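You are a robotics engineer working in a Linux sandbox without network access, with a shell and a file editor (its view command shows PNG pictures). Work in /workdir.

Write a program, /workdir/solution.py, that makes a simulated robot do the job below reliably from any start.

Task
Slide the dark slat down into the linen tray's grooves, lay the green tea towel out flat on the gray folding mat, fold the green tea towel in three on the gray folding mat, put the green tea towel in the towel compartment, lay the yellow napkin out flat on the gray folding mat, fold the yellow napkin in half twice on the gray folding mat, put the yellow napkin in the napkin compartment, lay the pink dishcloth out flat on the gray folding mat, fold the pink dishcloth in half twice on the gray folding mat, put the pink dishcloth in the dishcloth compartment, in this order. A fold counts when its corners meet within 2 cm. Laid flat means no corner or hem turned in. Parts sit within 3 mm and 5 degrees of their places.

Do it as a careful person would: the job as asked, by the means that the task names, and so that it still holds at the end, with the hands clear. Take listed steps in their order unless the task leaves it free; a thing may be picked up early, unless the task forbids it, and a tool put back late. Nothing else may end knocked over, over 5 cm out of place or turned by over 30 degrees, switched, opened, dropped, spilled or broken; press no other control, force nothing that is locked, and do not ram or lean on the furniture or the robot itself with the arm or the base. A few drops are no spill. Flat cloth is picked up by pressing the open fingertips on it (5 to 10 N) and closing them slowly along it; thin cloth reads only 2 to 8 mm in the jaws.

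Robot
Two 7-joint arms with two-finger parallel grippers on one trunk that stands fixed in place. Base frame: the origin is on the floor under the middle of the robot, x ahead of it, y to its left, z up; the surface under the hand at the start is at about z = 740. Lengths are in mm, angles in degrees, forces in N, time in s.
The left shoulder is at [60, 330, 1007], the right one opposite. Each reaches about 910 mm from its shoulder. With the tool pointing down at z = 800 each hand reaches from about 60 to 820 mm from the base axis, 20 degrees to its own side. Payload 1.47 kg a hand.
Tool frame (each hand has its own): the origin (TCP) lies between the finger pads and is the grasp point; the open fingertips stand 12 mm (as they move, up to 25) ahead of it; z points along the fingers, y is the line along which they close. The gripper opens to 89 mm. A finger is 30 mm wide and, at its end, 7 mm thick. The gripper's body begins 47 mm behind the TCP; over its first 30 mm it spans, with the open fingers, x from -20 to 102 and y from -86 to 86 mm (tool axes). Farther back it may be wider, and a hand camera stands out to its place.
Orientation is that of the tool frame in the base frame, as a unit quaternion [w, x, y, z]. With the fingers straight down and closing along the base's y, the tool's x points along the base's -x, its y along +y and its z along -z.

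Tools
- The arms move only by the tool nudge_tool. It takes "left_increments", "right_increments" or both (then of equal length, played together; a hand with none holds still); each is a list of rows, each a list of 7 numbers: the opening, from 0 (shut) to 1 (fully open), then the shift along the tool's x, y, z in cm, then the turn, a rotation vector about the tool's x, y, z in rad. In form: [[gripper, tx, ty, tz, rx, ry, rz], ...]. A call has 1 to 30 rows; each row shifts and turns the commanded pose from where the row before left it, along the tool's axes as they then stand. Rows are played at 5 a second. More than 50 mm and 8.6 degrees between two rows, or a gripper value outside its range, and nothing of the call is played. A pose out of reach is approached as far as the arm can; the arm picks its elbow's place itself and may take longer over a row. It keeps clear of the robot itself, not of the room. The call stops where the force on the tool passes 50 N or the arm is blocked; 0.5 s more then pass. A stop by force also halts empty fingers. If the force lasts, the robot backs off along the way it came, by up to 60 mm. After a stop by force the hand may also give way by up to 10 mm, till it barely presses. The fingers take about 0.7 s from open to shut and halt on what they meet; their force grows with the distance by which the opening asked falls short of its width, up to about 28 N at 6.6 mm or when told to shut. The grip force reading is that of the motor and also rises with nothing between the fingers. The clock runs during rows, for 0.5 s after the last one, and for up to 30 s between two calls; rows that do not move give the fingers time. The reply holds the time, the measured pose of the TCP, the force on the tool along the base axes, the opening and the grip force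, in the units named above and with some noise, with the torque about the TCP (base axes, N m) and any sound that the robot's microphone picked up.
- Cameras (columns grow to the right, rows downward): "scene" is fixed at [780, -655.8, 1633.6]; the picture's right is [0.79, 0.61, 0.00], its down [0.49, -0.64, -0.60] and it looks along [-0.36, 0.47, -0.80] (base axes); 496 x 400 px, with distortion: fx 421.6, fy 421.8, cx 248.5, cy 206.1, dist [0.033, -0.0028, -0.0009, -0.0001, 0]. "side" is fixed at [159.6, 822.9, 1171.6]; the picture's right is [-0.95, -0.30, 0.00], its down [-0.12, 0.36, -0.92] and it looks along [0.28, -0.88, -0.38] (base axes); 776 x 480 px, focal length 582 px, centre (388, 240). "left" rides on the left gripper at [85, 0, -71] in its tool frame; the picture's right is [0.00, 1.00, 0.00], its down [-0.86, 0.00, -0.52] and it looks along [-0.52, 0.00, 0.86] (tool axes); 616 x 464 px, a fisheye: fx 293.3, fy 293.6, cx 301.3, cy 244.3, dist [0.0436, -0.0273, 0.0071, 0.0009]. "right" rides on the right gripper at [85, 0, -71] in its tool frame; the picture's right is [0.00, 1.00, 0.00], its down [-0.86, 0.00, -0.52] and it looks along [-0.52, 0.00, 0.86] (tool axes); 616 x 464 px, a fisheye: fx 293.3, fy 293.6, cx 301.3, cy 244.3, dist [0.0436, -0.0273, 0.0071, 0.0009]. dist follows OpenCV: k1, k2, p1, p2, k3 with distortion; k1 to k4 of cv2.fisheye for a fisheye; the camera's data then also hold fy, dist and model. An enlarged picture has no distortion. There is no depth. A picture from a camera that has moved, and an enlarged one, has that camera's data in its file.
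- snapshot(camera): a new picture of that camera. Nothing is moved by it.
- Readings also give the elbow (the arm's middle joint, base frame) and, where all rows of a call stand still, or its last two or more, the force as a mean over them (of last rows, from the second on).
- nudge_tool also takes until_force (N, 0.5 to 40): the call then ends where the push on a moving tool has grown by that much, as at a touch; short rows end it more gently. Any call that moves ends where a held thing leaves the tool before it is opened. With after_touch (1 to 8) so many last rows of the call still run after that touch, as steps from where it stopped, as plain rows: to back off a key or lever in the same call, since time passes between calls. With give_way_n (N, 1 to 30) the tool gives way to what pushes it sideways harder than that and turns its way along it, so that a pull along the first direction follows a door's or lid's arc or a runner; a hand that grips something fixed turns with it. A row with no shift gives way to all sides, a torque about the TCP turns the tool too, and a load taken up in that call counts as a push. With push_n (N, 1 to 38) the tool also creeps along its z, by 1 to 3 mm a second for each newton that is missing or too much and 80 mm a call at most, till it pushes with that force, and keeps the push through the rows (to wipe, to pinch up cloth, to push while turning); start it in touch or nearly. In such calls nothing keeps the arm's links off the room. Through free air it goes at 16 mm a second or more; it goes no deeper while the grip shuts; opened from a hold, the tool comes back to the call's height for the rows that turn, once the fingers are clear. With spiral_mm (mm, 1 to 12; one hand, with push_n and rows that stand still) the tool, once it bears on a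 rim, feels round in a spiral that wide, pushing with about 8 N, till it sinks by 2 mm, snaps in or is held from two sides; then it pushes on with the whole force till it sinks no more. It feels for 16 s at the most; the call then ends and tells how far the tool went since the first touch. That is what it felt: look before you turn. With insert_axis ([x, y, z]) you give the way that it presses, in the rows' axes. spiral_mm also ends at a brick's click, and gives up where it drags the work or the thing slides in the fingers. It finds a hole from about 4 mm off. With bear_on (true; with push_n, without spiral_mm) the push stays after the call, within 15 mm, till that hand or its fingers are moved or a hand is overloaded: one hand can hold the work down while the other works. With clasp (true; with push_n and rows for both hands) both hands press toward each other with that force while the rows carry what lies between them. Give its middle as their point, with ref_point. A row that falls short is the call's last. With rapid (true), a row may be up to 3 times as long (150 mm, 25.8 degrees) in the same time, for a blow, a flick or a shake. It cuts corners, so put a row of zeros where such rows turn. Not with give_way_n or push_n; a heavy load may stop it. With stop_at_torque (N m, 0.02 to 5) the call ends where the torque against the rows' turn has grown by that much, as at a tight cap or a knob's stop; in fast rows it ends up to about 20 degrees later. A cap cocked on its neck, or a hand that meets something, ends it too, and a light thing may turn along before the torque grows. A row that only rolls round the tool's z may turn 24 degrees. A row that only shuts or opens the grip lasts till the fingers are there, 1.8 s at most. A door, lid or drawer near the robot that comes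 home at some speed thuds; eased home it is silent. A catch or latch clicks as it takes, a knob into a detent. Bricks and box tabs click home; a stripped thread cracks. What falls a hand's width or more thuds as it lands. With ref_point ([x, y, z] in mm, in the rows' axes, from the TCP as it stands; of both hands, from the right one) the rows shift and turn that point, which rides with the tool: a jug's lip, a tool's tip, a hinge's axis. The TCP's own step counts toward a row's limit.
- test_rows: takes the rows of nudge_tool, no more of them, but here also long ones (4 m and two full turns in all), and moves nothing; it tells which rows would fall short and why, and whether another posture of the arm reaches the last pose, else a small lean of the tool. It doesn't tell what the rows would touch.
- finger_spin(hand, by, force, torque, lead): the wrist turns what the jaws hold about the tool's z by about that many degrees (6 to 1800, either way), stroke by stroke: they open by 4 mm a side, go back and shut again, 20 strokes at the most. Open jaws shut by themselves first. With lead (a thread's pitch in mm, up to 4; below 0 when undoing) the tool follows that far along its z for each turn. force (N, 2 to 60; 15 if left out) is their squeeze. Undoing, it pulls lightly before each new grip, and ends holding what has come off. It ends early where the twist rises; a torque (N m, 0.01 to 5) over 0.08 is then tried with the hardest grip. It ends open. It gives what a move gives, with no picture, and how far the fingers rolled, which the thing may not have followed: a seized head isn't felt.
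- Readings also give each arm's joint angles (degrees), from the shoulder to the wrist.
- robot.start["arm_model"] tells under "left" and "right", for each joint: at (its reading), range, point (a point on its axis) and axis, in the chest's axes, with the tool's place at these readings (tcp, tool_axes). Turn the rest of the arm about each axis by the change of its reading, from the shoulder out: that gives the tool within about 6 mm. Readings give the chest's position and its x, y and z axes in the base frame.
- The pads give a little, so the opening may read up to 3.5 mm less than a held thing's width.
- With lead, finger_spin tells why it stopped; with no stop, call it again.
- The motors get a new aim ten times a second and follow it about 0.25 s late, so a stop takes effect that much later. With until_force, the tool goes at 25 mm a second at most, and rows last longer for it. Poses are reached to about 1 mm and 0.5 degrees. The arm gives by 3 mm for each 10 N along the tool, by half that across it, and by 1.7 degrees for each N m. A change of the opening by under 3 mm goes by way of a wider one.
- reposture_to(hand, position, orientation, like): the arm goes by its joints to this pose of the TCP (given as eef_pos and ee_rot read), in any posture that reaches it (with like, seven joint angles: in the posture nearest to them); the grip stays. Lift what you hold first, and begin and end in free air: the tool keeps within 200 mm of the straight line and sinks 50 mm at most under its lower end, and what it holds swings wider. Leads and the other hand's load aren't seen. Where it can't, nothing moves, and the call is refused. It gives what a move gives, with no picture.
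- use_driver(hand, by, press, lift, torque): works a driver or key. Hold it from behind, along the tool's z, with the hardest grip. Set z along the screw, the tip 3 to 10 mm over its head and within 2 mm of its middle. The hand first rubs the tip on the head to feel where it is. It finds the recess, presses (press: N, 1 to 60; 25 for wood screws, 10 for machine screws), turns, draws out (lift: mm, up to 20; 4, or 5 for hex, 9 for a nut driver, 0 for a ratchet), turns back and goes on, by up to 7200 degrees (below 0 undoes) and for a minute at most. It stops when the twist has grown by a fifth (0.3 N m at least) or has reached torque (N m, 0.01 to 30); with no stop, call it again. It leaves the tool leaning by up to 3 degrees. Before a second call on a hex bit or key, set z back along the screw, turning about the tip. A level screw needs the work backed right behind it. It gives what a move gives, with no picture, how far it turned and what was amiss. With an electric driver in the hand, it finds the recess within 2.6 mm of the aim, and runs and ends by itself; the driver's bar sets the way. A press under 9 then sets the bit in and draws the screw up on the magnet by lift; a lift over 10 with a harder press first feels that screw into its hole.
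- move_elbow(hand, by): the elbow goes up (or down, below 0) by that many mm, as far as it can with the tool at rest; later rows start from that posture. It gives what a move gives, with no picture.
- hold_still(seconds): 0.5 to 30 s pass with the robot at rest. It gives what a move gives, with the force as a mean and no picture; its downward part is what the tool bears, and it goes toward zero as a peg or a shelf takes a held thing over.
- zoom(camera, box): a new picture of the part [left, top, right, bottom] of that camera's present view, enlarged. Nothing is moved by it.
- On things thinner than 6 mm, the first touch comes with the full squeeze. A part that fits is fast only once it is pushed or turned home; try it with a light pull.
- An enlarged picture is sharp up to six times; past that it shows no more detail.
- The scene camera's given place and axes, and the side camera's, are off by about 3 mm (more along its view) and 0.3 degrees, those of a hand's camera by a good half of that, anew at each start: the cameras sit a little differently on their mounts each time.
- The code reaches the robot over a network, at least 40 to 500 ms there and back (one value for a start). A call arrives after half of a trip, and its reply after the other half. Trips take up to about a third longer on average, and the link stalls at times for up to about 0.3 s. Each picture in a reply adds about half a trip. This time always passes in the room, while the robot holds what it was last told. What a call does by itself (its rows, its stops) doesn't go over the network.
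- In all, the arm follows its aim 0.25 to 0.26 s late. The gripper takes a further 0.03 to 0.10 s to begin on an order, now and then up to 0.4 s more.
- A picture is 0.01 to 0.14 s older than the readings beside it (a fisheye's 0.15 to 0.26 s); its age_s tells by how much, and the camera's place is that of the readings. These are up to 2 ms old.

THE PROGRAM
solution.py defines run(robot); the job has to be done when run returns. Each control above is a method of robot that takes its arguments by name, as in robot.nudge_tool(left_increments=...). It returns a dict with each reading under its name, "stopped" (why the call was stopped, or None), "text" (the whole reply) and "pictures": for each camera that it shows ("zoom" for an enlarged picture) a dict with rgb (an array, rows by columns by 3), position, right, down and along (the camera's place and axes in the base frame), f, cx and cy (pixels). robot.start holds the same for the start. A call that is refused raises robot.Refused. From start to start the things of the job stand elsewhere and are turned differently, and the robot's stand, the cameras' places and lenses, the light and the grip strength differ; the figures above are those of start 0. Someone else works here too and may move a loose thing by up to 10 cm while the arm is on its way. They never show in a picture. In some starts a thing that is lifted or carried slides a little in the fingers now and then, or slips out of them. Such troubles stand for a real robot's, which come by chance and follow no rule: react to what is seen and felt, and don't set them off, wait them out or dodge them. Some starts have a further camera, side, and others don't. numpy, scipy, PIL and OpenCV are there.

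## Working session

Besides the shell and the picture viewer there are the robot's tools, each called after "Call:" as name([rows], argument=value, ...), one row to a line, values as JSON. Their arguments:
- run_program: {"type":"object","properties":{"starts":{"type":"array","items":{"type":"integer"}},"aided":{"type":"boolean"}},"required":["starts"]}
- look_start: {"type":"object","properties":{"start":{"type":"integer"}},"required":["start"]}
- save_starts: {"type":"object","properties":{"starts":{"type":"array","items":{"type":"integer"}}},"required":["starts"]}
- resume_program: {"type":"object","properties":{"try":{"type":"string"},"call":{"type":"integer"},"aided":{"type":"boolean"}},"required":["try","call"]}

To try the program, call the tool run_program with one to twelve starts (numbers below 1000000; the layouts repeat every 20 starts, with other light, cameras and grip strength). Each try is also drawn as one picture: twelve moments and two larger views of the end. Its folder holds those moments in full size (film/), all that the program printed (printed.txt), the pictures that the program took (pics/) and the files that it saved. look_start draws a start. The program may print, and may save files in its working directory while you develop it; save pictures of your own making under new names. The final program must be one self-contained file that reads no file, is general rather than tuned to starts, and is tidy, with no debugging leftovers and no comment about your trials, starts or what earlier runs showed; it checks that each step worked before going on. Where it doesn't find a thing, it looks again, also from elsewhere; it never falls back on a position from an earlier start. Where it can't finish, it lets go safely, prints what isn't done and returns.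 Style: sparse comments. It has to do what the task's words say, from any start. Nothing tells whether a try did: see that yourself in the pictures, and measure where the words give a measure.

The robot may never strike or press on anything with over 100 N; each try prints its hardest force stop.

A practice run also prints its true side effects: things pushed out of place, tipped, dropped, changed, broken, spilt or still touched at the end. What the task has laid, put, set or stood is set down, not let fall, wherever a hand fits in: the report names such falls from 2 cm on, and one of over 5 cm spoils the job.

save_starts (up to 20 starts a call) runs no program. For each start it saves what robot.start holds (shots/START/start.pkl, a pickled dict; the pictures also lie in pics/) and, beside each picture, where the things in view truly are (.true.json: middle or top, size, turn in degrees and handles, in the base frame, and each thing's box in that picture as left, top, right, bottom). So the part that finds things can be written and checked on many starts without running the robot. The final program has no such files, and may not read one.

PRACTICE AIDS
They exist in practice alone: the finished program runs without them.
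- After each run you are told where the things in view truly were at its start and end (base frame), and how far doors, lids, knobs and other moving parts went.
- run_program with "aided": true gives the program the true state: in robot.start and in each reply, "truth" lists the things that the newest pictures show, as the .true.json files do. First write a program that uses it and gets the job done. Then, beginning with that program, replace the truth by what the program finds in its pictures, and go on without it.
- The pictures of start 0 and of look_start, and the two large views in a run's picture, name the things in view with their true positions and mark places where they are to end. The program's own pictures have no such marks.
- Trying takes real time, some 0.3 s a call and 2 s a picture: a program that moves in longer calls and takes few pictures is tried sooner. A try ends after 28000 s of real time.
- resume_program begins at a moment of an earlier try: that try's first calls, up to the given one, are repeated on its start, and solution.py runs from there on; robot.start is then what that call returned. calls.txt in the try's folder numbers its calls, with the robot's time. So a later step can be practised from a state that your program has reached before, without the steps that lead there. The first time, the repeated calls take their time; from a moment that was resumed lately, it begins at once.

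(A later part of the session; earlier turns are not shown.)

Call:
run_program(starts=[0,1,2,3,4,5,6,7,8,9,10,11], aided=true)

```text
start 0: the program ran to its end; ended at 138 s after 65 calls; force stops 1, the hardest at 50 N; side effects: none; picture: runs/011_start0/film.png
truly, at the start (base frame, mm): dark slat middle [469.0, -489.0, 773.0], turned -6.0 degrees; green tea towel middle [374.0, -418.0, 758.0]; gray folding mat top [401.0, -70.0, 743.0], turned -90.0 degrees; towel compartment top [652.0, -314.0, 746.0], turned -90.0 degrees; yellow napkin middle [387.0, 293.0, 759.0]; napkin compartment top [652.0, -53.0, 746.0], turned -90.0 degrees; pink dishcloth middle [540.0, 346.0, 756.0]; dishcloth compartment top [652.0, 131.0, 746.0], turned -90.0 degrees; linen tray middle [652.0, -130.0, 761.0], turned -90.0 degrees; slat stand middle [469.0, -489.0, 751.0], turned -6.0 degrees
truly, at the end (base frame, mm): dark slat middle [469.0, -489.0, 773.0], turned -6.0 degrees; green tea towel middle [407.0, -73.0, 747.0]; gray folding mat top [401.0, -70.0, 743.0], turned -90.0 degrees; towel compartment top [652.0, -314.0, 746.0], turned -90.0 degrees; yellow napkin middle [387.0, 293.0, 759.0]; napkin compartment top [652.0, -53.0, 746.0], turned -90.0 degrees; pink dishcloth middle [540.0, 346.0, 756.0]; dishcloth compartment top [652.0, 131.0, 746.0], turned -90.0 degrees
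a hand could not get to its place
stopped in row 6 (right hand): the force on the tool passed

start 1: the program ran to its end; ended at 146 s after 59 calls; force stops 0; side effects: none; picture: runs/011_start1/film.png
truly, at the start (base frame, mm): dark slat middle [500.0, -452.0, 773.0], turned 17.0 degrees; green tea towel middle [374.0, -418.0, 758.0]; gray folding mat top [401.0, -70.0, 743.0], turned -90.0 degrees; towel compartment top [652.0, -314.0, 746.0], turned -90.0 degrees; yellow napkin middle [387.0, 293.0, 759.0]; napkin compartment top [652.0, -53.0, 746.0], turned -90.0 degrees; pink dishcloth middle [540.0, 346.0, 756.0]; dishcloth compartment top [652.0, 131.0, 746.0], turned -90.0 degrees; linen tray middle [652.0, -130.0, 761.0], turned -90.0 degrees; slat stand middle [500.0, -452.0, 751.0], turned 17.0 degrees
truly, at the end (base frame, mm): dark slat middle [500.0, -452.0, 773.0], turned 17.0 degrees; green tea towel middle [374.0, -418.0, 758.0]; gray folding mat top [401.0, -70.0, 743.0], turned -90.0 degrees; towel compartment top [652.0, -314.0, 746.0], turned -90.0 degrees; yellow napkin middle [409.0, -62.0, 745.0]; napkin compartment top [652.0, -53.0, 746.0], turned -90.0 degrees; pink dishcloth middle [540.0, 346.0, 756.0]; dishcloth compartment top [652.0, 131.0, 746.0], turned -90.0 degrees

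start 2: the program ran to its end; ended at 138 s after 68 calls; force stops 0; side effects: none; picture: runs/011_start2/film.png
truly, at the start (base frame, mm): dark slat middle [499.0, -445.0, 773.0], turned -2.0 degrees; green tea towel middle [374.0, -418.0, 758.0]; gray folding mat top [401.0, -70.0, 743.0], turned -90.0 degrees; towel compartment top [652.0, -314.0, 746.0], turned -90.0 degrees; yellow napkin middle [387.0, 293.0, 759.0]; napkin compartment top [652.0, -53.0, 746.0], turned -90.0 degrees; pink dishcloth middle [540.0, 346.0, 756.0]; dishcloth compartment top [652.0, 131.0, 746.0], turned -90.0 degrees; linen tray middle [652.0, -130.0, 761.0], turned -90.0 degrees; slat stand middle [499.0, -445.0, 751.0], turned -2.0 degrees
truly, at the end (base frame, mm): dark slat middle [499.0, -445.0, 773.0], turned -2.0 degrees; green tea towel middle [374.0, -418.0, 757.0]; gray folding mat top [401.0, -70.0, 743.0], turned -90.0 degrees; towel compartment top [652.0, -314.0, 746.0], turned -90.0 degrees; yellow napkin middle [387.0, 293.0, 759.0]; napkin compartment top [652.0, -53.0, 746.0], turned -90.0 degrees; pink dishcloth middle [342.0, -208.0, 754.0]; dishcloth compartment top [652.0, 131.0, 746.0], turned -90.0 degrees
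a hand could not get to its place
a hand could not get to its place
a hand could not get to its place

start 3: the program ran to its end; ended at 153 s after 68 calls; force stops 4, the hardest at 50 N; side effects: none; picture: runs/011_start3/film.png
truly, at the start (base frame, mm): dark slat middle [469.0, -459.0, 773.0], turned 10.0 degrees; green tea towel middle [374.0, -418.0, 758.0]; gray folding mat top [401.0, -70.0, 743.0], turned -90.0 degrees; towel compartment top [652.0, -314.0, 746.0], turned -90.0 degrees; yellow napkin middle [387.0, 293.0, 759.0]; napkin compartment top [652.0, -53.0, 746.0], turned -90.0 degrees; pink dishcloth middle [540.0, 346.0, 756.0]; dishcloth compartment top [652.0, 131.0, 746.0], turned -90.0 degrees; linen tray middle [652.0, -130.0, 761.0], turned -90.0 degrees
truly, at the end (base frame, mm): dark slat middle [469.0, -459.0, 773.0], turned 10.0 degrees; green tea towel middle [392.0, -68.0, 745.0]; gray folding mat top [401.0, -70.0, 743.0], turned -90.0 degrees; towel compartment top [652.0, -314.0, 746.0], turned -90.0 degrees; yellow napkin middle [387.0, 293.0, 759.0]; napkin compartment top [652.0, -53.0, 746.0], turned -90.0 degrees; pink dishcloth middle [540.0, 346.0, 756.0]; dishcloth compartment top [652.0, 131.0, 746.0], turned -90.0 degrees; slat stand middle [469.0, -459.0, 751.0], turned 10.0 degrees; linen tray middle [652.0, -130.0, 761.0], turned -90.0 degrees
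stopped in row 6 (right hand): the force on the tool passed 
stopped in row 6 (right hand): the force on the tool passed 
stopped in row 6 (right hand): the force on the tool passed 
stopped in row 6 (right hand): the force on the tool passed

start 4: the program ran to its end; ended at 140 s after 67 calls; force stops 0; side effects: none; picture: runs/011_start4/film.png
truly, at the start (base frame, mm): dark slat middle [481.0, -468.0, 773.0], turned -5.0 degrees; green tea towel middle [374.0, -418.0, 758.0]; gray folding mat top [401.0, -70.0, 743.0], turned -90.0 degrees; towel compartment top [652.0, -314.0, 746.0], turned -90.0 degrees; yellow napkin middle [387.0, 293.0, 759.0]; napkin compartment top [652.0, -53.0, 746.0], turned -90.0 degrees; pink dishcloth middle [540.0, 346.0, 756.0]; dishcloth compartment top [652.0, 131.0, 746.0], turned -90.0 degrees; linen tray middle [652.0, -130.0, 761.0], turned -90.0 degrees; slat stand middle [481.0, -468.0, 751.0], turned -5.0 degrees
truly, at the end (base frame, mm): dark slat middle [481.0, -468.0, 773.0], turned -5.0 degrees; green tea towel middle [374.0, -418.0, 758.0]; gray folding mat top [401.0, -70.0, 743.0], turned -90.0 degrees; towel compartment top [652.0, -314.0, 746.0], turned -90.0 degrees; yellow napkin middle [386.0, -216.0, 749.0]; napkin compartment top [652.0, -53.0, 746.0], turned -90.0 degrees; pink dishcloth middle [541.0, 347.0, 756.0]; dishcloth compartment top [652.0, 131.0, 746.0], turned -90.0 degrees
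a hand could not get to its place
a hand could not get to its place

start 5: the program ran to its end; ended at 150 s after 67 calls; force stops 0; side effects: none; picture: runs/011_start5/film.png
truly, at the start (base frame, mm): dark slat middle [477.0, -496.0, 773.0], turned -18.0 degrees; green tea towel middle [374.0, -418.0, 758.0]; gray folding mat top [401.0, -70.0, 743.0], turned -90.0 degrees; towel compartment top [652.0, -314.0, 746.0], turned -90.0 degrees; yellow napkin middle [387.0, 293.0, 759.0]; napkin compartment top [652.0, -53.0, 746.0], turned -90.0 degrees; pink dishcloth middle [540.0, 346.0, 756.0]; dishcloth compartment top [652.0, 131.0, 746.0], turned -90.0 degrees; linen tray middle [652.0, -130.0, 761.0], turned -90.0 degrees; slat stand middle [477.0, -496.0, 751.0], turned -18.0 degrees
truly, at the end (base frame, mm): dark slat middle [477.0, -496.0, 773.0], turned -18.0 degrees; green tea towel middle [374.0, -418.0, 758.0]; gray folding mat top [401.0, -70.0, 743.0], turned -90.0 degrees; towel compartment top [652.0, -314.0, 746.0], turned -90.0 degrees; yellow napkin middle [387.0, 293.0, 759.0]; napkin compartment top [652.0, -53.0, 746.0], turned -90.0 degrees; pink dishcloth middle [361.0, -65.0, 753.0]; dishcloth compartment top [652.0, 131.0, 746.0], turned -90.0 degrees
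a hand could not get to its place
a hand could not get to its place

start 6: the program ran to its end; ended at 139 s after 73 calls; force stops 3, the hardest at 50 N; side effects: none; picture: runs/011_start6/film.png
truly, at the start (base frame, mm): dark slat middle [486.0, -482.0, 773.0], turned 18.0 degrees; green tea towel middle [374.0, -418.0, 758.0]; gray folding mat top [401.0, -70.0, 743.0], turned -90.0 degrees; towel compartment top [652.0, -314.0, 746.0], turned -90.0 degrees; yellow napkin middle [387.0, 293.0, 759.0]; napkin compartment top [652.0, -53.0, 746.0], turned -90.0 degrees; pink dishcloth middle [540.0, 346.0, 756.0]; dishcloth compartment top [652.0, 131.0, 746.0], turned -90.0 degrees; linen tray middle [652.0, -130.0, 761.0], turned -90.0 degrees; slat stand middle [486.0, -482.0, 751.0], turned 18.0 degrees
truly, at the end (base frame, mm): dark slat middle [486.0, -482.0, 773.0], turned 18.0 degrees; green tea towel middle [388.0, -70.0, 747.0]; gray folding mat top [401.0, -70.0, 743.0], turned -90.0 degrees; towel compartment top [652.0, -314.0, 746.0], turned -90.0 degrees; yellow napkin middle [387.0, 294.0, 759.0]; napkin compartment top [652.0, -53.0, 746.0], turned -90.0 degrees; pink dishcloth middle [540.0, 346.0, 756.0]; dishcloth compartment top [652.0, 131.0, 746.0], turned -90.0 degrees; slat stand middle [486.0, -482.0, 751.0], turned 18.0 degrees; linen tray middle [652.0, -130.0, 761.0], turned -90.0 degrees
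stopped in row 6 (right hand): the force on the tool passed 
stopped in row 6 (right hand): the force on the tool passed 
stopped in row 3 (left hand): the force on the tool passed i

start 7: the program crashed; ended at 83 s after 40 calls; force stops 0; side effects: none; picture: runs/011_start7/film.png
truly, at the start (base frame, mm): dark slat middle [476.0, -466.0, 773.0], turned -8.0 degrees; green tea towel middle [374.0, -418.0, 758.0]; gray folding mat top [401.0, -70.0, 743.0], turned -90.0 degrees; towel compartment top [652.0, -314.0, 746.0], turned -90.0 degrees; yellow napkin middle [387.0, 293.0, 759.0]; napkin compartment top [652.0, -53.0, 746.0], turned -90.0 degrees; pink dishcloth middle [540.0, 346.0, 756.0]; dishcloth compartment top [652.0, 131.0, 746.0], turned -90.0 degrees; linen tray middle [652.0, -130.0, 761.0], turned -90.0 degrees; slat stand middle [476.0, -466.0, 751.0], turned -8.0 degrees
truly, at the end (base frame, mm): dark slat middle [476.0, -466.0, 773.0], turned -8.0 degrees; green tea towel middle [374.0, -418.0, 758.0]; gray folding mat top [401.0, -70.0, 743.0], turned -90.0 degrees; towel compartment top [652.0, -314.0, 746.0], turned -90.0 degrees; yellow napkin middle [405.0, -243.0, 760.0]; napkin compartment top [652.0, -53.0, 746.0], turned -90.0 degrees; pink dishcloth middle [541.0, 347.0, 756.0]; dishcloth compartment top [652.0, 131.0, 746.0], turned -90.0 degrees
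a hand could not get to its place
a hand could not get to its place
a hand could not get to its place
Traceback (most recent call last):
  File "solution.py", line 761, in run
    sh=j.flatten(name,h,xy)
  File "solution.py", line 687, in flatten
    sh=s.look(name)
  File "solution.py", line 518, in look
    s.rig.travel({h:reaching(h,s.over(h,xy)),OTHER[h]:s.park(OTHER[h])},rest=1)
    ~~~~~~~~~~~~^^^^^^^^^^^^^^^^^^^^^^^^^^^^^^^^^^^^^^^^^^^^^^^^^^^^^^^^^^^^^^^
  File "solution.py", line 216, in travel
    self.go(paths, step=70.0, turn=20.0, rest=rest, rapid=True)
    ~~~~~~~^^^^^^^^^^^^^^^^^^^^^^^^^^^^^^^^^^^^^^^^^^^^^^^^^^^^
  File "solution.py", line 212, in go
    raise Setback(why)
<run_path>.Setback: a hand could not get to its place

start 8: the program crashed; ended at 86 s after 43 calls; force stops 0; side effects: none; picture: runs/011_start8/film.png
truly, at the start (base frame, mm): dark slat middle [491.0, -445.0, 773.0], turned -8.0 degrees; green tea towel middle [374.0, -418.0, 758.0]; gray folding mat top [401.0, -70.0, 743.0], turned -90.0 degrees; towel compartment top [652.0, -314.0, 746.0], turned -90.0 degrees; yellow napkin middle [387.0, 293.0, 759.0]; napkin compartment top [652.0, -53.0, 746.0], turned -90.0 degrees; pink dishcloth middle [540.0, 346.0, 756.0]; dishcloth compartment top [652.0, 131.0, 746.0], turned -90.0 degrees; linen tray middle [652.0, -130.0, 761.0], turned -90.0 degrees; slat stand middle [491.0, -445.0, 751.0], turned -8.0 degrees
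truly, at the end (base frame, mm): dark slat middle [491.0, -445.0, 773.0], turned -8.0 degrees; green tea towel middle [374.0, -418.0, 758.0]; gray folding mat top [401.0, -70.0, 743.0], turned -90.0 degrees; towel compartment top [652.0, -314.0, 746.0], turned -90.0 degrees; yellow napkin middle [387.0, 293.0, 759.0]; napkin compartment top [652.0, -53.0, 746.0], turned -90.0 degrees; pink dishcloth middle [371.0, -40.0, 750.0]; dishcloth compartment top [652.0, 131.0, 746.0], turned -90.0 degrees; linen tray middle [652.0, -130.0, 761.0], turned -90.0 degrees
stopped in row 4 (right hand): the held thing left the tool;
Traceback (most recent call last):
  File "solution.py", line 761, in run
    sh=j.flatten(name,h,xy)
  File "solution.py", line 687, in flatten
    sh=s.look(name)
  File "solution.py", line 518, in look
    s.rig.travel({h:reaching(h,s.over(h,xy)),OTHER[h]:s.park(OTHER[h])},rest=1)
    ~~~~~~~~~~~~^^^^^^^^^^^^^^^^^^^^^^^^^^^^^^^^^^^^^^^^^^^^^^^^^^^^^^^^^^^^^^^
  File "solution.py", line 216, in travel
    self.go(paths, step=70.0, turn=20.0, rest=rest, rapid=True)
    ~~~~~~~^^^^^^^^^^^^^^^^^^^^^^^^^^^^^^^^^^^^^^^^^^^^^^^^^^^^
  File "solution.py", line 212, in go
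    raise Setback(why)
<run_path>.Setback: a hand could not get to its place

start 9: the program ran to its end; ended at 137 s after 74 calls; force stops 0; side effects: none; picture: runs/011_start9/film.png
truly, at the start (base frame, mm): dark slat middle [457.0, -454.0, 773.0], turned 0.0 degrees; green tea towel middle [374.0, -418.0, 758.0]; gray folding mat top [401.0, -70.0, 743.0], turned -90.0 degrees; towel compartment top [652.0, -314.0, 746.0], turned -90.0 degrees; yellow napkin middle [387.0, 293.0, 759.0]; napkin compartment top [652.0, -53.0, 746.0], turned -90.0 degrees; pink dishcloth middle [540.0, 346.0, 756.0]; dishcloth compartment top [652.0, 131.0, 746.0], turned -90.0 degrees; linen tray middle [652.0, -130.0, 761.0], turned -90.0 degrees; slat stand middle [457.0, -454.0, 751.0], turned 0.0 degrees
truly, at the end (base frame, mm): dark slat middle [457.0, -454.0, 773.0], turned 0.0 degrees; green tea towel middle [374.0, -418.0, 758.0]; gray folding mat top [401.0, -70.0, 743.0], turned -90.0 degrees; towel compartment top [660.0, -315.0, 746.0], turned -89.0 degrees; yellow napkin middle [392.0, -59.0, 745.0]; napkin compartment top [656.0, -54.0, 746.0], turned -89.0 degrees; pink dishcloth middle [540.0, 346.0, 756.0]; dishcloth compartment top [654.0, 130.0, 746.0], turned -89.0 degrees

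start 10: the program ran to its end; ended at 153 s after 73 calls; force stops 0; side effects: none; picture: runs/011_start10/film.png
truly, at the start (base frame, mm): dark slat middle [485.0, -435.0, 773.0], turned -1.0 degrees; green tea towel middle [374.0, -418.0, 758.0]; gray folding mat top [401.0, -70.0, 743.0], turned -90.0 degrees; towel compartment top [652.0, -314.0, 746.0], turned -90.0 degrees; yellow napkin middle [387.0, 293.0, 759.0]; napkin compartment top [652.0, -53.0, 746.0], turned -90.0 degrees; pink dishcloth middle [540.0, 346.0, 756.0]; dishcloth compartment top [652.0, 131.0, 746.0], turned -90.0 degrees; linen tray middle [652.0, -130.0, 761.0], turned -90.0 degrees
truly, at the end (base frame, mm): dark slat middle [485.0, -435.0, 773.0], turned -1.0 degrees; green tea towel middle [374.0, -418.0, 758.0]; gray folding mat top [401.0, -70.0, 743.0], turned -90.0 degrees; towel compartment top [652.0, -314.0, 746.0], turned -90.0 degrees; yellow napkin middle [383.0, -62.0, 752.0]; napkin compartment top [652.0, -53.0, 746.0], turned -90.0 degrees; pink dishcloth middle [540.0, 347.0, 756.0]; dishcloth compartment top [652.0, 131.0, 746.0], turned -90.0 degrees
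a hand could not get to its place
a hand could not get to its place
stopped in row 4 (left hand): the held thing left the tool;

start 11: the program crashed; ended at 126 s after 53 calls; force stops 1, the hardest at 60 N; side effects: none; picture: runs/011_start11/film.png
truly, at the start (base frame, mm): dark slat middle [491.0, -431.0, 773.0], turned -7.0 degrees; green tea towel middle [374.0, -418.0, 758.0]; gray folding mat top [401.0, -70.0, 743.0], turned -90.0 degrees; towel compartment top [652.0, -314.0, 746.0], turned -90.0 degrees; yellow napkin middle [387.0, 293.0, 759.0]; napkin compartment top [652.0, -53.0, 746.0], turned -90.0 degrees; pink dishcloth middle [540.0, 346.0, 756.0]; dishcloth compartment top [652.0, 131.0, 746.0], turned -90.0 degrees; linen tray middle [652.0, -130.0, 761.0], turned -90.0 degrees; slat stand middle [491.0, -431.0, 751.0], turned -7.0 degrees
truly, at the end (base frame, mm): dark slat middle [491.0, -431.0, 773.0], turned -7.0 degrees; green tea towel middle [374.0, -418.0, 758.0]; gray folding mat top [401.0, -70.0, 743.0], turned -90.0 degrees; towel compartment top [652.0, -314.0, 746.0], turned -90.0 degrees; yellow napkin middle [387.0, 293.0, 759.0]; napkin compartment top [652.0, -53.0, 746.0], turned -90.0 degrees; pink dishcloth middle [401.0, -25.0, 754.0]; dishcloth compartment top [652.0, 131.0, 746.0], turned -90.0 degrees
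a hand could not get to its place
stopped in row 5 (left hand): the force on the tool passed i
Traceback (most recent call last):
  File "solution.py", line 761, in run
    sh=j.flatten(name,h,xy)
  File "solution.py", line 687, in flatten
    sh=s.look(name)
  File "solution.py", line 518, in look
    s.rig.travel({h:reaching(h,s.over(h,xy)),OTHER[h]:s.park(OTHER[h])},rest=1)
    ~~~~~~~~~~~~^^^^^^^^^^^^^^^^^^^^^^^^^^^^^^^^^^^^^^^^^^^^^^^^^^^^^^^^^^^^^^^
  File "solution.py", line 216, in travel
    self.go(paths, step=70.0, turn=20.0, rest=rest, rapid=True)
    ~~~~~~~^^^^^^^^^^^^^^^^^^^^^^^^^^^^^^^^^^^^^^^^^^^^^^^^^^^^
  File "solution.py", line 212, in go
    raise Setback(why)
<run_path>.Setback: a hand could not get to its place
```

```bash
cd /workdir; for i in 0 2 4 5 7 8 10 11; do echo "== $i"; grep -B1 "STOP astray\|STOP stopped\|reposture\|REFUSED" runs/011_start$i/log.txt | grep -v "^--" | grep "STOP\|REFUSED" | grep -v "touch\|has grown" | cut -c1-420 | head -5; done
```

```text
== 0
  37.7 n17 l [395, 236, 959, 270, 0, 0, 0] err [-0.1, -62.3, -1.1, 0.2] F [-0.4, -2.1, -0.7] w 2.9 q [-8, -23, 29, 134, 12, 67, 104] | r [395, -229, 959, -90, 0, 0, 0] err [0.4, 61.7, 0.4, -0.3] F [1.0, 1.1, 0.7] w 2.9 q [50, -21, -21, 134, -8, 66, -57] STOP stopped in row 8 (right hand): the force on the tool changed by as much as was asked; the commanded pose now lies on the row's line, as far along as the tool got
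  59.0 n7 l [245, 10, 959, 180, 0, 0, 0] err [23.7, 0.6, 0.3, -0.3] F [1.1, 0.3, -0.6] w 3.2 q [29, -20, 26, 132, 9, 66, 49] | r [545, 10, 959, -180, 0, 0, 0] err [-26.7, 1.6, -0.8, 0.1] F [-0.9, -0.5, 0.8] w 2.9 q [21, 20, 19, 89, -7, 72, 41] STOP stopped in row 4 (right hand): the force on the tool changed by as much as was asked; the commanded pose now lies on the row's line, as far along as the tool got // left j
  65.2 n18 l [277, 87, 750, 180, 0, 0, 0] err [2.3, -405.3, 370.4, 0.0] F [0.6, 0.7, -0.4] w 3.2 q [52, 33, 34, 54, -21, 78, 80] | r [524, 87, 750, -180, 0, 0, 0] err [1.4, -400.1, 363.1, 0.0] F [-0.4, 0.5, 0.0] w 2.9 q [-85, 15, 99, 89, -14, 93, 14] STOP astray // left hand out of reach, approached as far as the arm can: row 1 (row 1: the arm would meet the other arm; short by 13.0 mm and 3.0 degrees) / left joints 
  76.0 n0 r [331, -70, 1040, -180, 12, 0, 89] err [-0.1, -0.0, 0.3, -0.1] F [-0.3, 0.4, 0.1] w 88.9 q [42, -28, 6, 130, -6, 70, 50] STOP reposture // 
  87.6 n8 l [545, -150, 959, 180, 3, -3, 0] err [-32.0, 0.4, -1.8, 0.0] F [-2.2, 0.1, -0.5] w 2.9 q [35, 42, 21, 58, -14, 82, 53] | r [245, -150, 959, -180, 0, 0, 0] err [29.0, -0.6, 0.6, 0.0] F [1.5, -0.1, 0.0] w 2.8 q [52, -40, -10, 148, -7, 72, 47] STOP stopped in row 5 (left hand): the force on the tool changed by as much as was asked; the commanded pose now lies on the row's line, as far along as the tool got //
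== 2
  7.0 n0 r [400, -370, 980, -180, 0, 0, 89] err [-0.2, -0.3, 0.2, 0.1] F [-0.2, 0.3, -0.1] w 88.9 q [-7, -26, 0, 136, 0, 70, -7] STOP reposture // 
  70.3 n19 l [545, -17, 948, 180, 0, 0, 0] err [-99.0, -1.0, -1.6, -0.3] F [-1.9, -0.7, 0.6] w 9.4 q [50, 24, -17, 84, 17, 89, 30] | r [245, -17, 948, -180, 0, 0, 0] err [99.3, -0.4, 0.4, 0.0] F [0.9, 0.4, 0.7] w 3.7 q [-72, 26, 133, 136, -42, 60, 83] STOP stopped in row 3 (left hand): the force on the tool changed by as much as was asked; the commanded pose now lies on the row's line, as far along as the tool got //
  85.9 n0 r [331, -70, 1040, -180, 12, 0, 89] err [0.2, -0.5, 0.0, -0.2] F [0.6, 0.3, -0.3] w 88.8 q [42, -28, 6, 130, -6, 70, 50] STOP reposture // 
  97.7 n8 l [245, -92, 948, 180, 0, 0, 0] err [34.9, -0.2, -2.4, 0.3] F [2.3, 0.2, -0.4] w 2.8 q [79, 1, -16, 116, -1, 63, 64] | r [545, -92, 948, -180, 0, 0, 0] err [-33.1, 0.7, 0.4, -0.2] F [-1.6, -0.3, -0.3] w 3.0 q [19, 8, 10, 107, -1, 66, 29] STOP stopped in row 4 (left hand): the force on the tool changed by as much as was asked; the commanded pose now lies on the row's line, as far along as the tool got // lef
  99.1 n6 l [287, -273, 968, 180, 0, 0, 0] err [-2.8, 62.5, -8.2, 0.3] F [1.7, 0.2, -0.3] w 2.8 q [78, 22, -13, 86, 5, 72, 65] | r [515, -273, 968, -180, 0, 0, 0] err [-1.4, 36.4, -3.1, 0.1] F [-0.8, 0.3, -0.3] w 3.0 q [10, -2, 2, 115, 0, 66, 11] STOP astray // left hand out of reach, approached as far as the arm can: row 4 (row 4: the arm would meet the other arm; short by 28.0 mm and 0.0 degrees) / left joints allo
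== 4
  41.7 n8 l [545, -127, 951, 180, 0, 0, 0] err [-35.4, -2.1, -2.0, 0.2] F [-1.0, 0.5, 0.2] w 10.7 q [33, 38, 20, 65, -12, 79, 52] | r [245, -127, 951, -180, 0, 0, 0] err [37.0, -1.1, 0.0, -0.2] F [1.5, 0.1, 0.4] w 9.6 q [36, -35, 5, 147, 3, 68, 40] STOP stopped in row 4 (left hand): the force on the tool changed by as much as was asked; the commanded pose now lies on the row's line, as far along as the tool got // le
  65.9 n8 l [245, 10, 951, 180, 0, 0, 0] err [36.3, 2.7, 2.0, -0.3] F [1.9, -0.3, 0.1] w 2.0 q [20, -19, 32, 132, 10, 65, 46] | r [545, 10, 951, -180, 0, 0, 0] err [-37.4, 2.3, -3.1, 0.2] F [-1.6, -0.5, -1.2] w 8.4 q [25, 19, 15, 92, -5, 70, 40] STOP stopped in row 3 (left hand): the force on the tool changed by as much as was asked; the commanded pose now lies on the row's line, as far along as the tool got // left 
  67.8 n8 l [289, -275, 972, 180, 0, 0, 0] err [-1.5, 74.0, -6.5, -0.2] F [3.1, -0.5, 0.2] w 2.0 q [35, 25, 41, 86, -17, 75, 77] | r [513, -275, 972, -180, 0, 0, 0] err [-0.1, 40.7, -2.7, 0.3] F [-4.0, 0.3, -0.6] w 8.4 q [8, -2, 4, 115, 1, 67, 11] STOP astray // left hand out of reach, approached as far as the arm can: row 6 (row 6: the arm would meet the other arm; short by 34.0 mm and 0.0 degrees) / left joints all
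  107.0 n8 l [545, -22, 951, 180, 0, 0, 0] err [-40.0, 2.0, -1.3, 0.2] F [-2.2, -0.5, -0.8] w 3.3 q [8, 22, 37, 92, -14, 71, 48] | r [245, -22, 951, -180, 0, 0, 0] err [40.0, 2.0, -1.0, -0.2] F [1.8, -0.3, 0.7] w 2.4 q [41, -17, 12, 133, 4, 64, 51] STOP stopped in row 3 (left hand): the force on the tool changed by as much as was asked; the commanded pose now lies on the row's line, as far along as the tool got // le
  131.2 n7 l [245, 3, 951, 180, 0, 0, 0] err [33.0, -0.5, 0.0, -0.2] F [1.1, -0.2, -0.5] w 2.9 q [-4, -26, 53, 130, 23, 68, 37] | r [545, 3, 951, -180, 0, 0, 0] err [-33.0, -0.2, -2.1, -0.1] F [-1.1, 0.3, -0.1] w 2.6 q [33, 18, 4, 94, -1, 69, 37] STOP stopped in row 3 (left hand): the force on the tool changed by as much as was asked; the commanded pose now lies on the row's line, as far along as the tool got // left
== 5
  43.9 n9 l [245, -120, 948, 180, 0, 0, 0] err [43.1, 0.9, -0.9, 0.1] F [0.9, 0.1, 0.3] w 3.0 q [39, 7, 25, 109, -4, 65, 66] | r [545, -120, 948, -180, 0, 0, 0] err [-41.6, 0.3, -0.3, -0.1] F [-2.9, 1.0, 0.3] w 3.5 q [14, 4, 12, 112, -1, 65, 26] STOP stopped in row 3 (left hand): the force on the tool changed by as much as was asked; the commanded pose now lies on the row's line, as far along as the tool got // left 
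  66.8 n18 l [245, -17, 948, 180, 0, 0, 0] err [92.5, -0.8, -0.9, 0.0] F [-0.1, -1.1, 0.7] w 3.0 q [24, -14, 32, 132, -8, 51, 60] | r [545, -17, 948, -180, 0, 0, 0] err [-92.2, -1.9, -0.6, 0.3] F [0.4, -0.1, -0.1] w 2.8 q [15, 19, 22, 92, 2, 83, 36] STOP stopped in row 3 (right hand): the force on the tool changed by as much as was asked; the commanded pose now lies on the row's line, as far along as the tool got // 
  69.5 n7 l [345, -273, 968, 180, 14, 0, 0] err [-1.7, 23.4, -3.2, -0.2] F [0.8, 0.0, -0.2] w 3.0 q [45, 35, 36, 73, -34, 76, 83] | r [457, -273, 968, -180, -14, 0, 0] err [-3.0, 1.4, 1.1, -0.3] F [-0.7, 0.0, 0.4] w 2.8 q [-2, -2, 10, 114, 2, 82, 7] STOP astray // left hand out of reach, approached as far as the arm can: row 6 (row 6: the arm would meet the other arm; short by 24.0 mm and 0.0 degrees) / left joints a
  89.7 n13 l [245, -150, 948, 180, 0, 0, 0] err [42.5, 0.4, 0.9, 0.3] F [0.7, -0.2, 0.6] w 5.4 q [32, 13, 37, 103, -11, 66, 73] | r [545, -150, 948, -180, 0, 0, 0] err [-40.9, 0.9, -0.7, 0.2] F [-1.1, -0.2, -1.5] w 3.7 q [8, 4, 14, 112, 0, 67, 22] STOP stopped in row 7 (right hand): the force on the tool changed by as much as was asked; the commanded pose now lies on the row's line, as far along as the tool got // le
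  91.6 n4 l [294, -273, 968, 180, 0, 0, 0] err [-3.7, 66.8, -10.8, -0.2] F [1.5, 0.1, -0.1] w 5.4 q [39, 25, 36, 86, -16, 73, 77] | r [508, -273, 968, -180, 0, 0, 0] err [-2.9, 39.6, -6.0, 0.1] F [-1.5, 0.6, 0.0] w 3.7 q [3, -3, 9, 117, 1, 66, 12] STOP astray // left hand out of reach, approached as far as the arm can: row 2 (row 2: the arm would meet the other arm; short by 25.0 mm and 1.0 degrees) / left joints all
== 7
  43.5 n15 l [245, 4, 951, 180, 0, 0, 0] err [72.2, -0.2, -1.4, 0.0] F [1.1, 0.2, -0.3] w 2.0 q [-16, -35, 62, 131, 28, 63, 30] | r [545, 4, 951, -180, 0, 0, 0] err [-70.9, -0.3, -0.4, 0.1] F [-1.0, 0.5, -0.7] w 2.2 q [27, 18, 11, 92, 2, 77, 37] STOP stopped in row 4 (left hand): the force on the tool changed by as much as was asked; the commanded pose now lies on the row's line, as far along as the tool got // left 
  46.1 n8 l [324, -275, 972, 180, 4, 0, 0] err [-0.9, 62.0, -5.8, 0.0] F [-0.5, 0.4, 0.7] w 2.0 q [-70, -41, 113, 80, 34, 80, 45] | r [478, -275, 972, -180, -4, 0, 0] err [-1.5, 40.2, -2.3, -0.1] F [-0.3, -0.1, -0.6] w 2.2 q [12, -5, 0, 118, 1, 72, 12] STOP astray // left hand out of reach, approached as far as the arm can: row 6 (row 6: the arm would meet the other arm; short by 22.0 mm and 0.0 degrees) / left joint
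  66.3 n18 l [245, -150, 951, 180, 0, 0, 0] err [93.4, 0.4, -0.3, 0.0] F [2.1, -0.3, -0.7] w 3.7 q [40, 12, 28, 105, -24, 60, 78] | r [545, -150, 951, -180, 0, 0, 0] err [-94.3, 0.1, -0.8, 0.2] F [-0.8, -0.2, 1.1] w 2.9 q [6, 6, 16, 107, 4, 83, 21] STOP stopped in row 3 (right hand): the force on the tool changed by as much as was asked; the commanded pose now lies on the row's line, as far along as the tool got // l
  67.5 n4 l [346, -275, 972, 180, 16, 0, 0] err [-1.6, 23.0, -3.8, -0.1] F [2.2, -1.3, -0.1] w 3.7 q [51, 33, 27, 73, -30, 74, 81] | r [456, -275, 972, -180, -16, 0, 0] err [-2.1, -0.9, -0.0, -0.5] F [-2.2, 1.4, -0.9] w 2.9 q [-2, -1, 9, 112, 2, 85, 6] STOP astray // left hand out of reach, approached as far as the arm can: row 3 (row 3: the arm would meet the other arm; short by 24.0 mm and 0.0 degrees) / left joint
  75.8 n8 l [329, -241, 835, 155, 7, -3, 44] err [27.2, 21.0, -8.9, 8.6] F [19.4, 32.2, -5.2] w 43.4 q [44, 33, 22, 96, -19, 47, 58] | r [463, -248, 835, -198, -8, 3, 44] err [-1.1, -14.2, -1.7, 1.3] F [-18.6, -33.5, 6.5] w 43.9 q [-6, 2, 12, 134, 9, 50, 16] STOP astray // left joints allow a turn about the tool's z of: [250.0, -160.0] / right joints allow a turn about the tool's z of: [150.0, -200.0]
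== 8
  38.0 n11 l [545, -96, 948, 180, 0, 0, 0] err [-51.0, -0.5, -1.4, 0.0] F [-1.8, 0.7, -0.3] w 3.3 q [21, 31, 32, 79, -16, 75, 54] | r [245, -96, 948, -180, 0, 0, 0] err [51.3, -0.3, -0.7, 0.0] F [1.6, 0.7, -0.9] w 4.5 q [42, -27, 3, 142, 1, 65, 44] STOP stopped in row 4 (left hand): the force on the tool changed by as much as was asked; the commanded pose now lies on the row's line, as far along as the tool got // le
  60.5 n9 l [545, -49, 948, 180, 0, 0, 0] err [-45.6, 2.7, 0.1, 0.1] F [-1.8, 0.1, -1.3] w 2.7 q [0, 31, 54, 88, -26, 75, 57] | r [245, -49, 948, -180, 0, 0, 0] err [45.3, -1.1, 0.9, 0.0] F [1.9, -0.5, 0.5] w 2.5 q [50, -21, 1, 137, 0, 64, 50] STOP stopped in row 3 (right hand): the force on the tool changed by as much as was asked; the commanded pose now lies on the row's line, as far along as the tool got // left j
  81.0 n6 l [297, 10, 948, 180, 0, 0, 0] err [-18.4, 5.1, -140.9, 0.0] F [-1.5, -0.8, -0.2] w 2.6 q [-28, -27, 84, 144, 39, 46, 26] | r [493, 10, 948, -180, 0, 0, 0] err [-11.5, 8.9, -141.0, 0.0] F [0.3, 1.5, 4.8] w 0.0 q [38, 24, 1, 109, 0, 47, 40] STOP stopped in row 4 (right hand): the held thing left the tool; the commanded pose is now the measured one // left joints allow a turn about the tool's z of: [220.0, -1
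  84.8 n6 r [331, -70, 1040, -180, 12, 0, 89] err [1.3, -3.4, -9.5, 0.2] F [-0.1, -0.7, 0.3] w 88.8 q [42, -27, 6, 131, -7, 70, 49] | l [400, 290, 980, 180, 0, 0, 40] err [-1.1, 4.3, -4.8, 0.0] F [1.0, 0.2, -1.3] w 40.4 q [-28, -31, 29, 136, 15, 72, -8] STOP astray // left joints allow a turn about the tool's z of: [250.0, -240.0] / right joints allow a turn about the tool's z of: [170.0, -280.0]
== 10
  42.3 n12 l [245, 1, 951, 180, 0, 0, 0] err [37.2, 0.1, -1.8, 0.0] F [1.8, -0.6, 0.2] w 1.8 q [46, -14, 10, 131, 3, 63, 54] | r [545, 1, 951, -180, 0, 0, 0] err [-37.3, -0.5, -1.0, 0.1] F [-1.8, 0.2, 0.0] w 7.9 q [17, 18, 23, 95, -8, 69, 41] STOP stopped in row 7 (right hand): the force on the tool changed by as much as was asked; the commanded pose now lies on the row's line, as far along as the tool got // left jo
  44.2 n8 l [290, -275, 972, 180, 0, 0, 0] err [-1.3, 73.5, -6.1, 0.0] F [0.8, 0.2, -0.2] w 1.8 q [53, 22, 17, 86, -7, 74, 71] | r [512, -275, 972, -180, 0, 0, 0] err [-2.9, 40.0, -1.3, 0.0] F [-1.5, 0.2, 0.0] w 7.9 q [0, -3, 12, 116, 1, 68, 11] STOP astray // left hand out of reach, approached as far as the arm can: row 6 (row 6: the arm would meet the other arm; short by 33.0 mm and 0.0 degrees) / left joints allow
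  85.5 n15 l [545, -46, 951, 180, 0, 0, 0] err [-79.0, -2.4, -2.3, -0.2] F [0.0, -0.3, -1.0] w 3.2 q [30, 22, 14, 87, 0, 77, 43] | r [245, -46, 951, -180, 0, 0, 0] err [77.9, 0.7, -1.8, -0.1] F [0.0, -0.1, 0.6] w 1.9 q [26, -22, 22, 137, 3, 58, 46] STOP stopped in row 3 (left hand): the force on the tool changed by as much as was asked; the commanded pose now lies on the row's line, as far along as the tool got // le
  108.4 n10 l [245, 2, 951, 180, 0, 0, 0] err [40.0, 0.1, 0.0, 0.0] F [0.8, -0.2, 0.5] w 2.7 q [23, -17, 30, 131, 10, 64, 48] | r [545, 2, 951, -180, 0, 0, 0] err [-39.5, 0.4, -1.8, -0.2] F [-0.5, -0.5, -0.6] w 3.2 q [18, 18, 22, 95, -7, 69, 42] STOP stopped in row 5 (left hand): the force on the tool changed by as much as was asked; the commanded pose now lies on the row's line, as far along as the tool got // left 
  110.4 n8 l [292, -275, 972, 180, 0, 0, 0] err [-1.1, 72.1, -7.7, 0.1] F [0.6, 0.2, -0.2] w 2.7 q [37, 25, 38, 86, -16, 75, 77] | r [510, -275, 972, -180, 0, 0, 0] err [-1.3, 37.4, -2.3, -0.3] F [-1.0, -0.6, -0.1] w 3.2 q [1, -3, 10, 116, 1, 67, 11] STOP astray // left hand out of reach, approached as far as the arm can: row 6 (row 6: the arm would meet the other arm; short by 33.0 mm and 0.0 degrees) / left joints 
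== 11
  8.6 n0 r [400, -370, 980, -180, 0, 0, 89] err [-0.7, 0.3, -0.1, 0.1] F [0.5, 0.3, 0.2] w 88.8 q [-6, -26, 0, 136, 0, 70, -7] STOP reposture // 
  51.4 n9 l [545, -124, 948, 180, 0, 0, 0] err [-24.9, -0.8, -1.8, 0.0] F [-0.9, 0.3, -0.4] w 4.3 q [30, 40, 24, 63, -15, 80, 52] | r [245, -124, 948, -180, 0, 0, 0] err [25.2, -0.5, 0.2, 0.0] F [1.8, 0.2, -0.3] w 3.1 q [11, -41, 28, 147, 19, 71, 26] STOP stopped in row 7 (left hand): the force on the tool changed by as much as was asked; the commanded pose now lies on the row's line, as far along as the tool got // 
  81.6 n15 l [245, -106, 948, 180, 0, 0, 0] err [77.2, 0.7, 1.4, 0.0] F [-0.1, -0.2, -1.0] w 2.5 q [43, 4, 20, 113, -11, 60, 68] | r [545, -106, 948, -180, 0, 0, 0] err [-76.9, 0.6, -0.4, 0.1] F [-1.3, -0.2, 0.4] w 4.6 q [-23, 10, 53, 108, -4, 74, 31] STOP stopped in row 3 (right hand): the force on the tool changed by as much as was asked; the commanded pose now lies on the row's line, as far along as the tool got /
  83.9 n5 l [330, -273, 968, 180, 6, 0, 0] err [-5.0, 67.1, -6.6, 0.0] F [1.8, -1.9, -0.1] w 2.5 q [49, 23, 21, 86, -16, 70, 74] | r [472, -273, 968, -180, -6, 0, 0] err [-1.9, 42.8, -3.1, 0.1] F [-2.0, 0.4, -1.2] w 4.6 q [-33, -6, 44, 117, 5, 74, 9] STOP astray // left hand out of reach, approached as far as the arm can: row 3 (row 3: the arm would meet the other arm; short by 24.0 mm and 0.0 degrees) / left joints 
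  104.7 n16 l [545, -150, 948, 180, 3, -3, 0] err [-76.9, -1.7, 1.3, -0.1] F [-2.0, 0.7, 0.5] w 5.0 q [35, 44, 23, 54, -8, 90, 53] | r [245, -150, 948, -180, 0, 0, 0] err [77.8, -0.6, -3.1, -0.2] F [2.2, 0.1, -0.5] w 6.3 q [-11, -53, 42, 151, 31, 66, 9] STOP stopped in row 4 (right hand): the force on the tool changed by as much as was asked; the commanded pose now lies on the row's line, as far along as the tool got
```

```bash
cd /workdir; cat dev/tops.py; python3 dev/tops.py 011 235 0 3 6 1 4 7
```

```text
import sys,glob,cv2,numpy as np
# usage: tops.py run width starts...
run,w=sys.argv[1],int(sys.argv[2]); rows=[]
for s in sys.argv[3:]:
    fs=sorted(glob.glob(f'/workdir/runs/{run}_start{s}/top*.png'))
    ims=[cv2.imread(f) for f in fs]; ims=[cv2.resize(i[10:400],(w,int(w*390/680)),interpolation=cv2.INTER_AREA) for i in ims]
    if ims: cv2.putText(ims[0],s,(5,ims[0].shape[0]-8),0,0.7,(0,0,255),2); rows+=[np.hstack(ims[k:k+1900//w]) for k in range(0,len(ims),1900//w)]
W=max(r.shape[1] for r in rows)
cv2.imwrite('/tmp/o.png',np.vstack([np.pad(r,((0,2),(0,W-r.shape[1]),(0,0))) for r in rows]))
```

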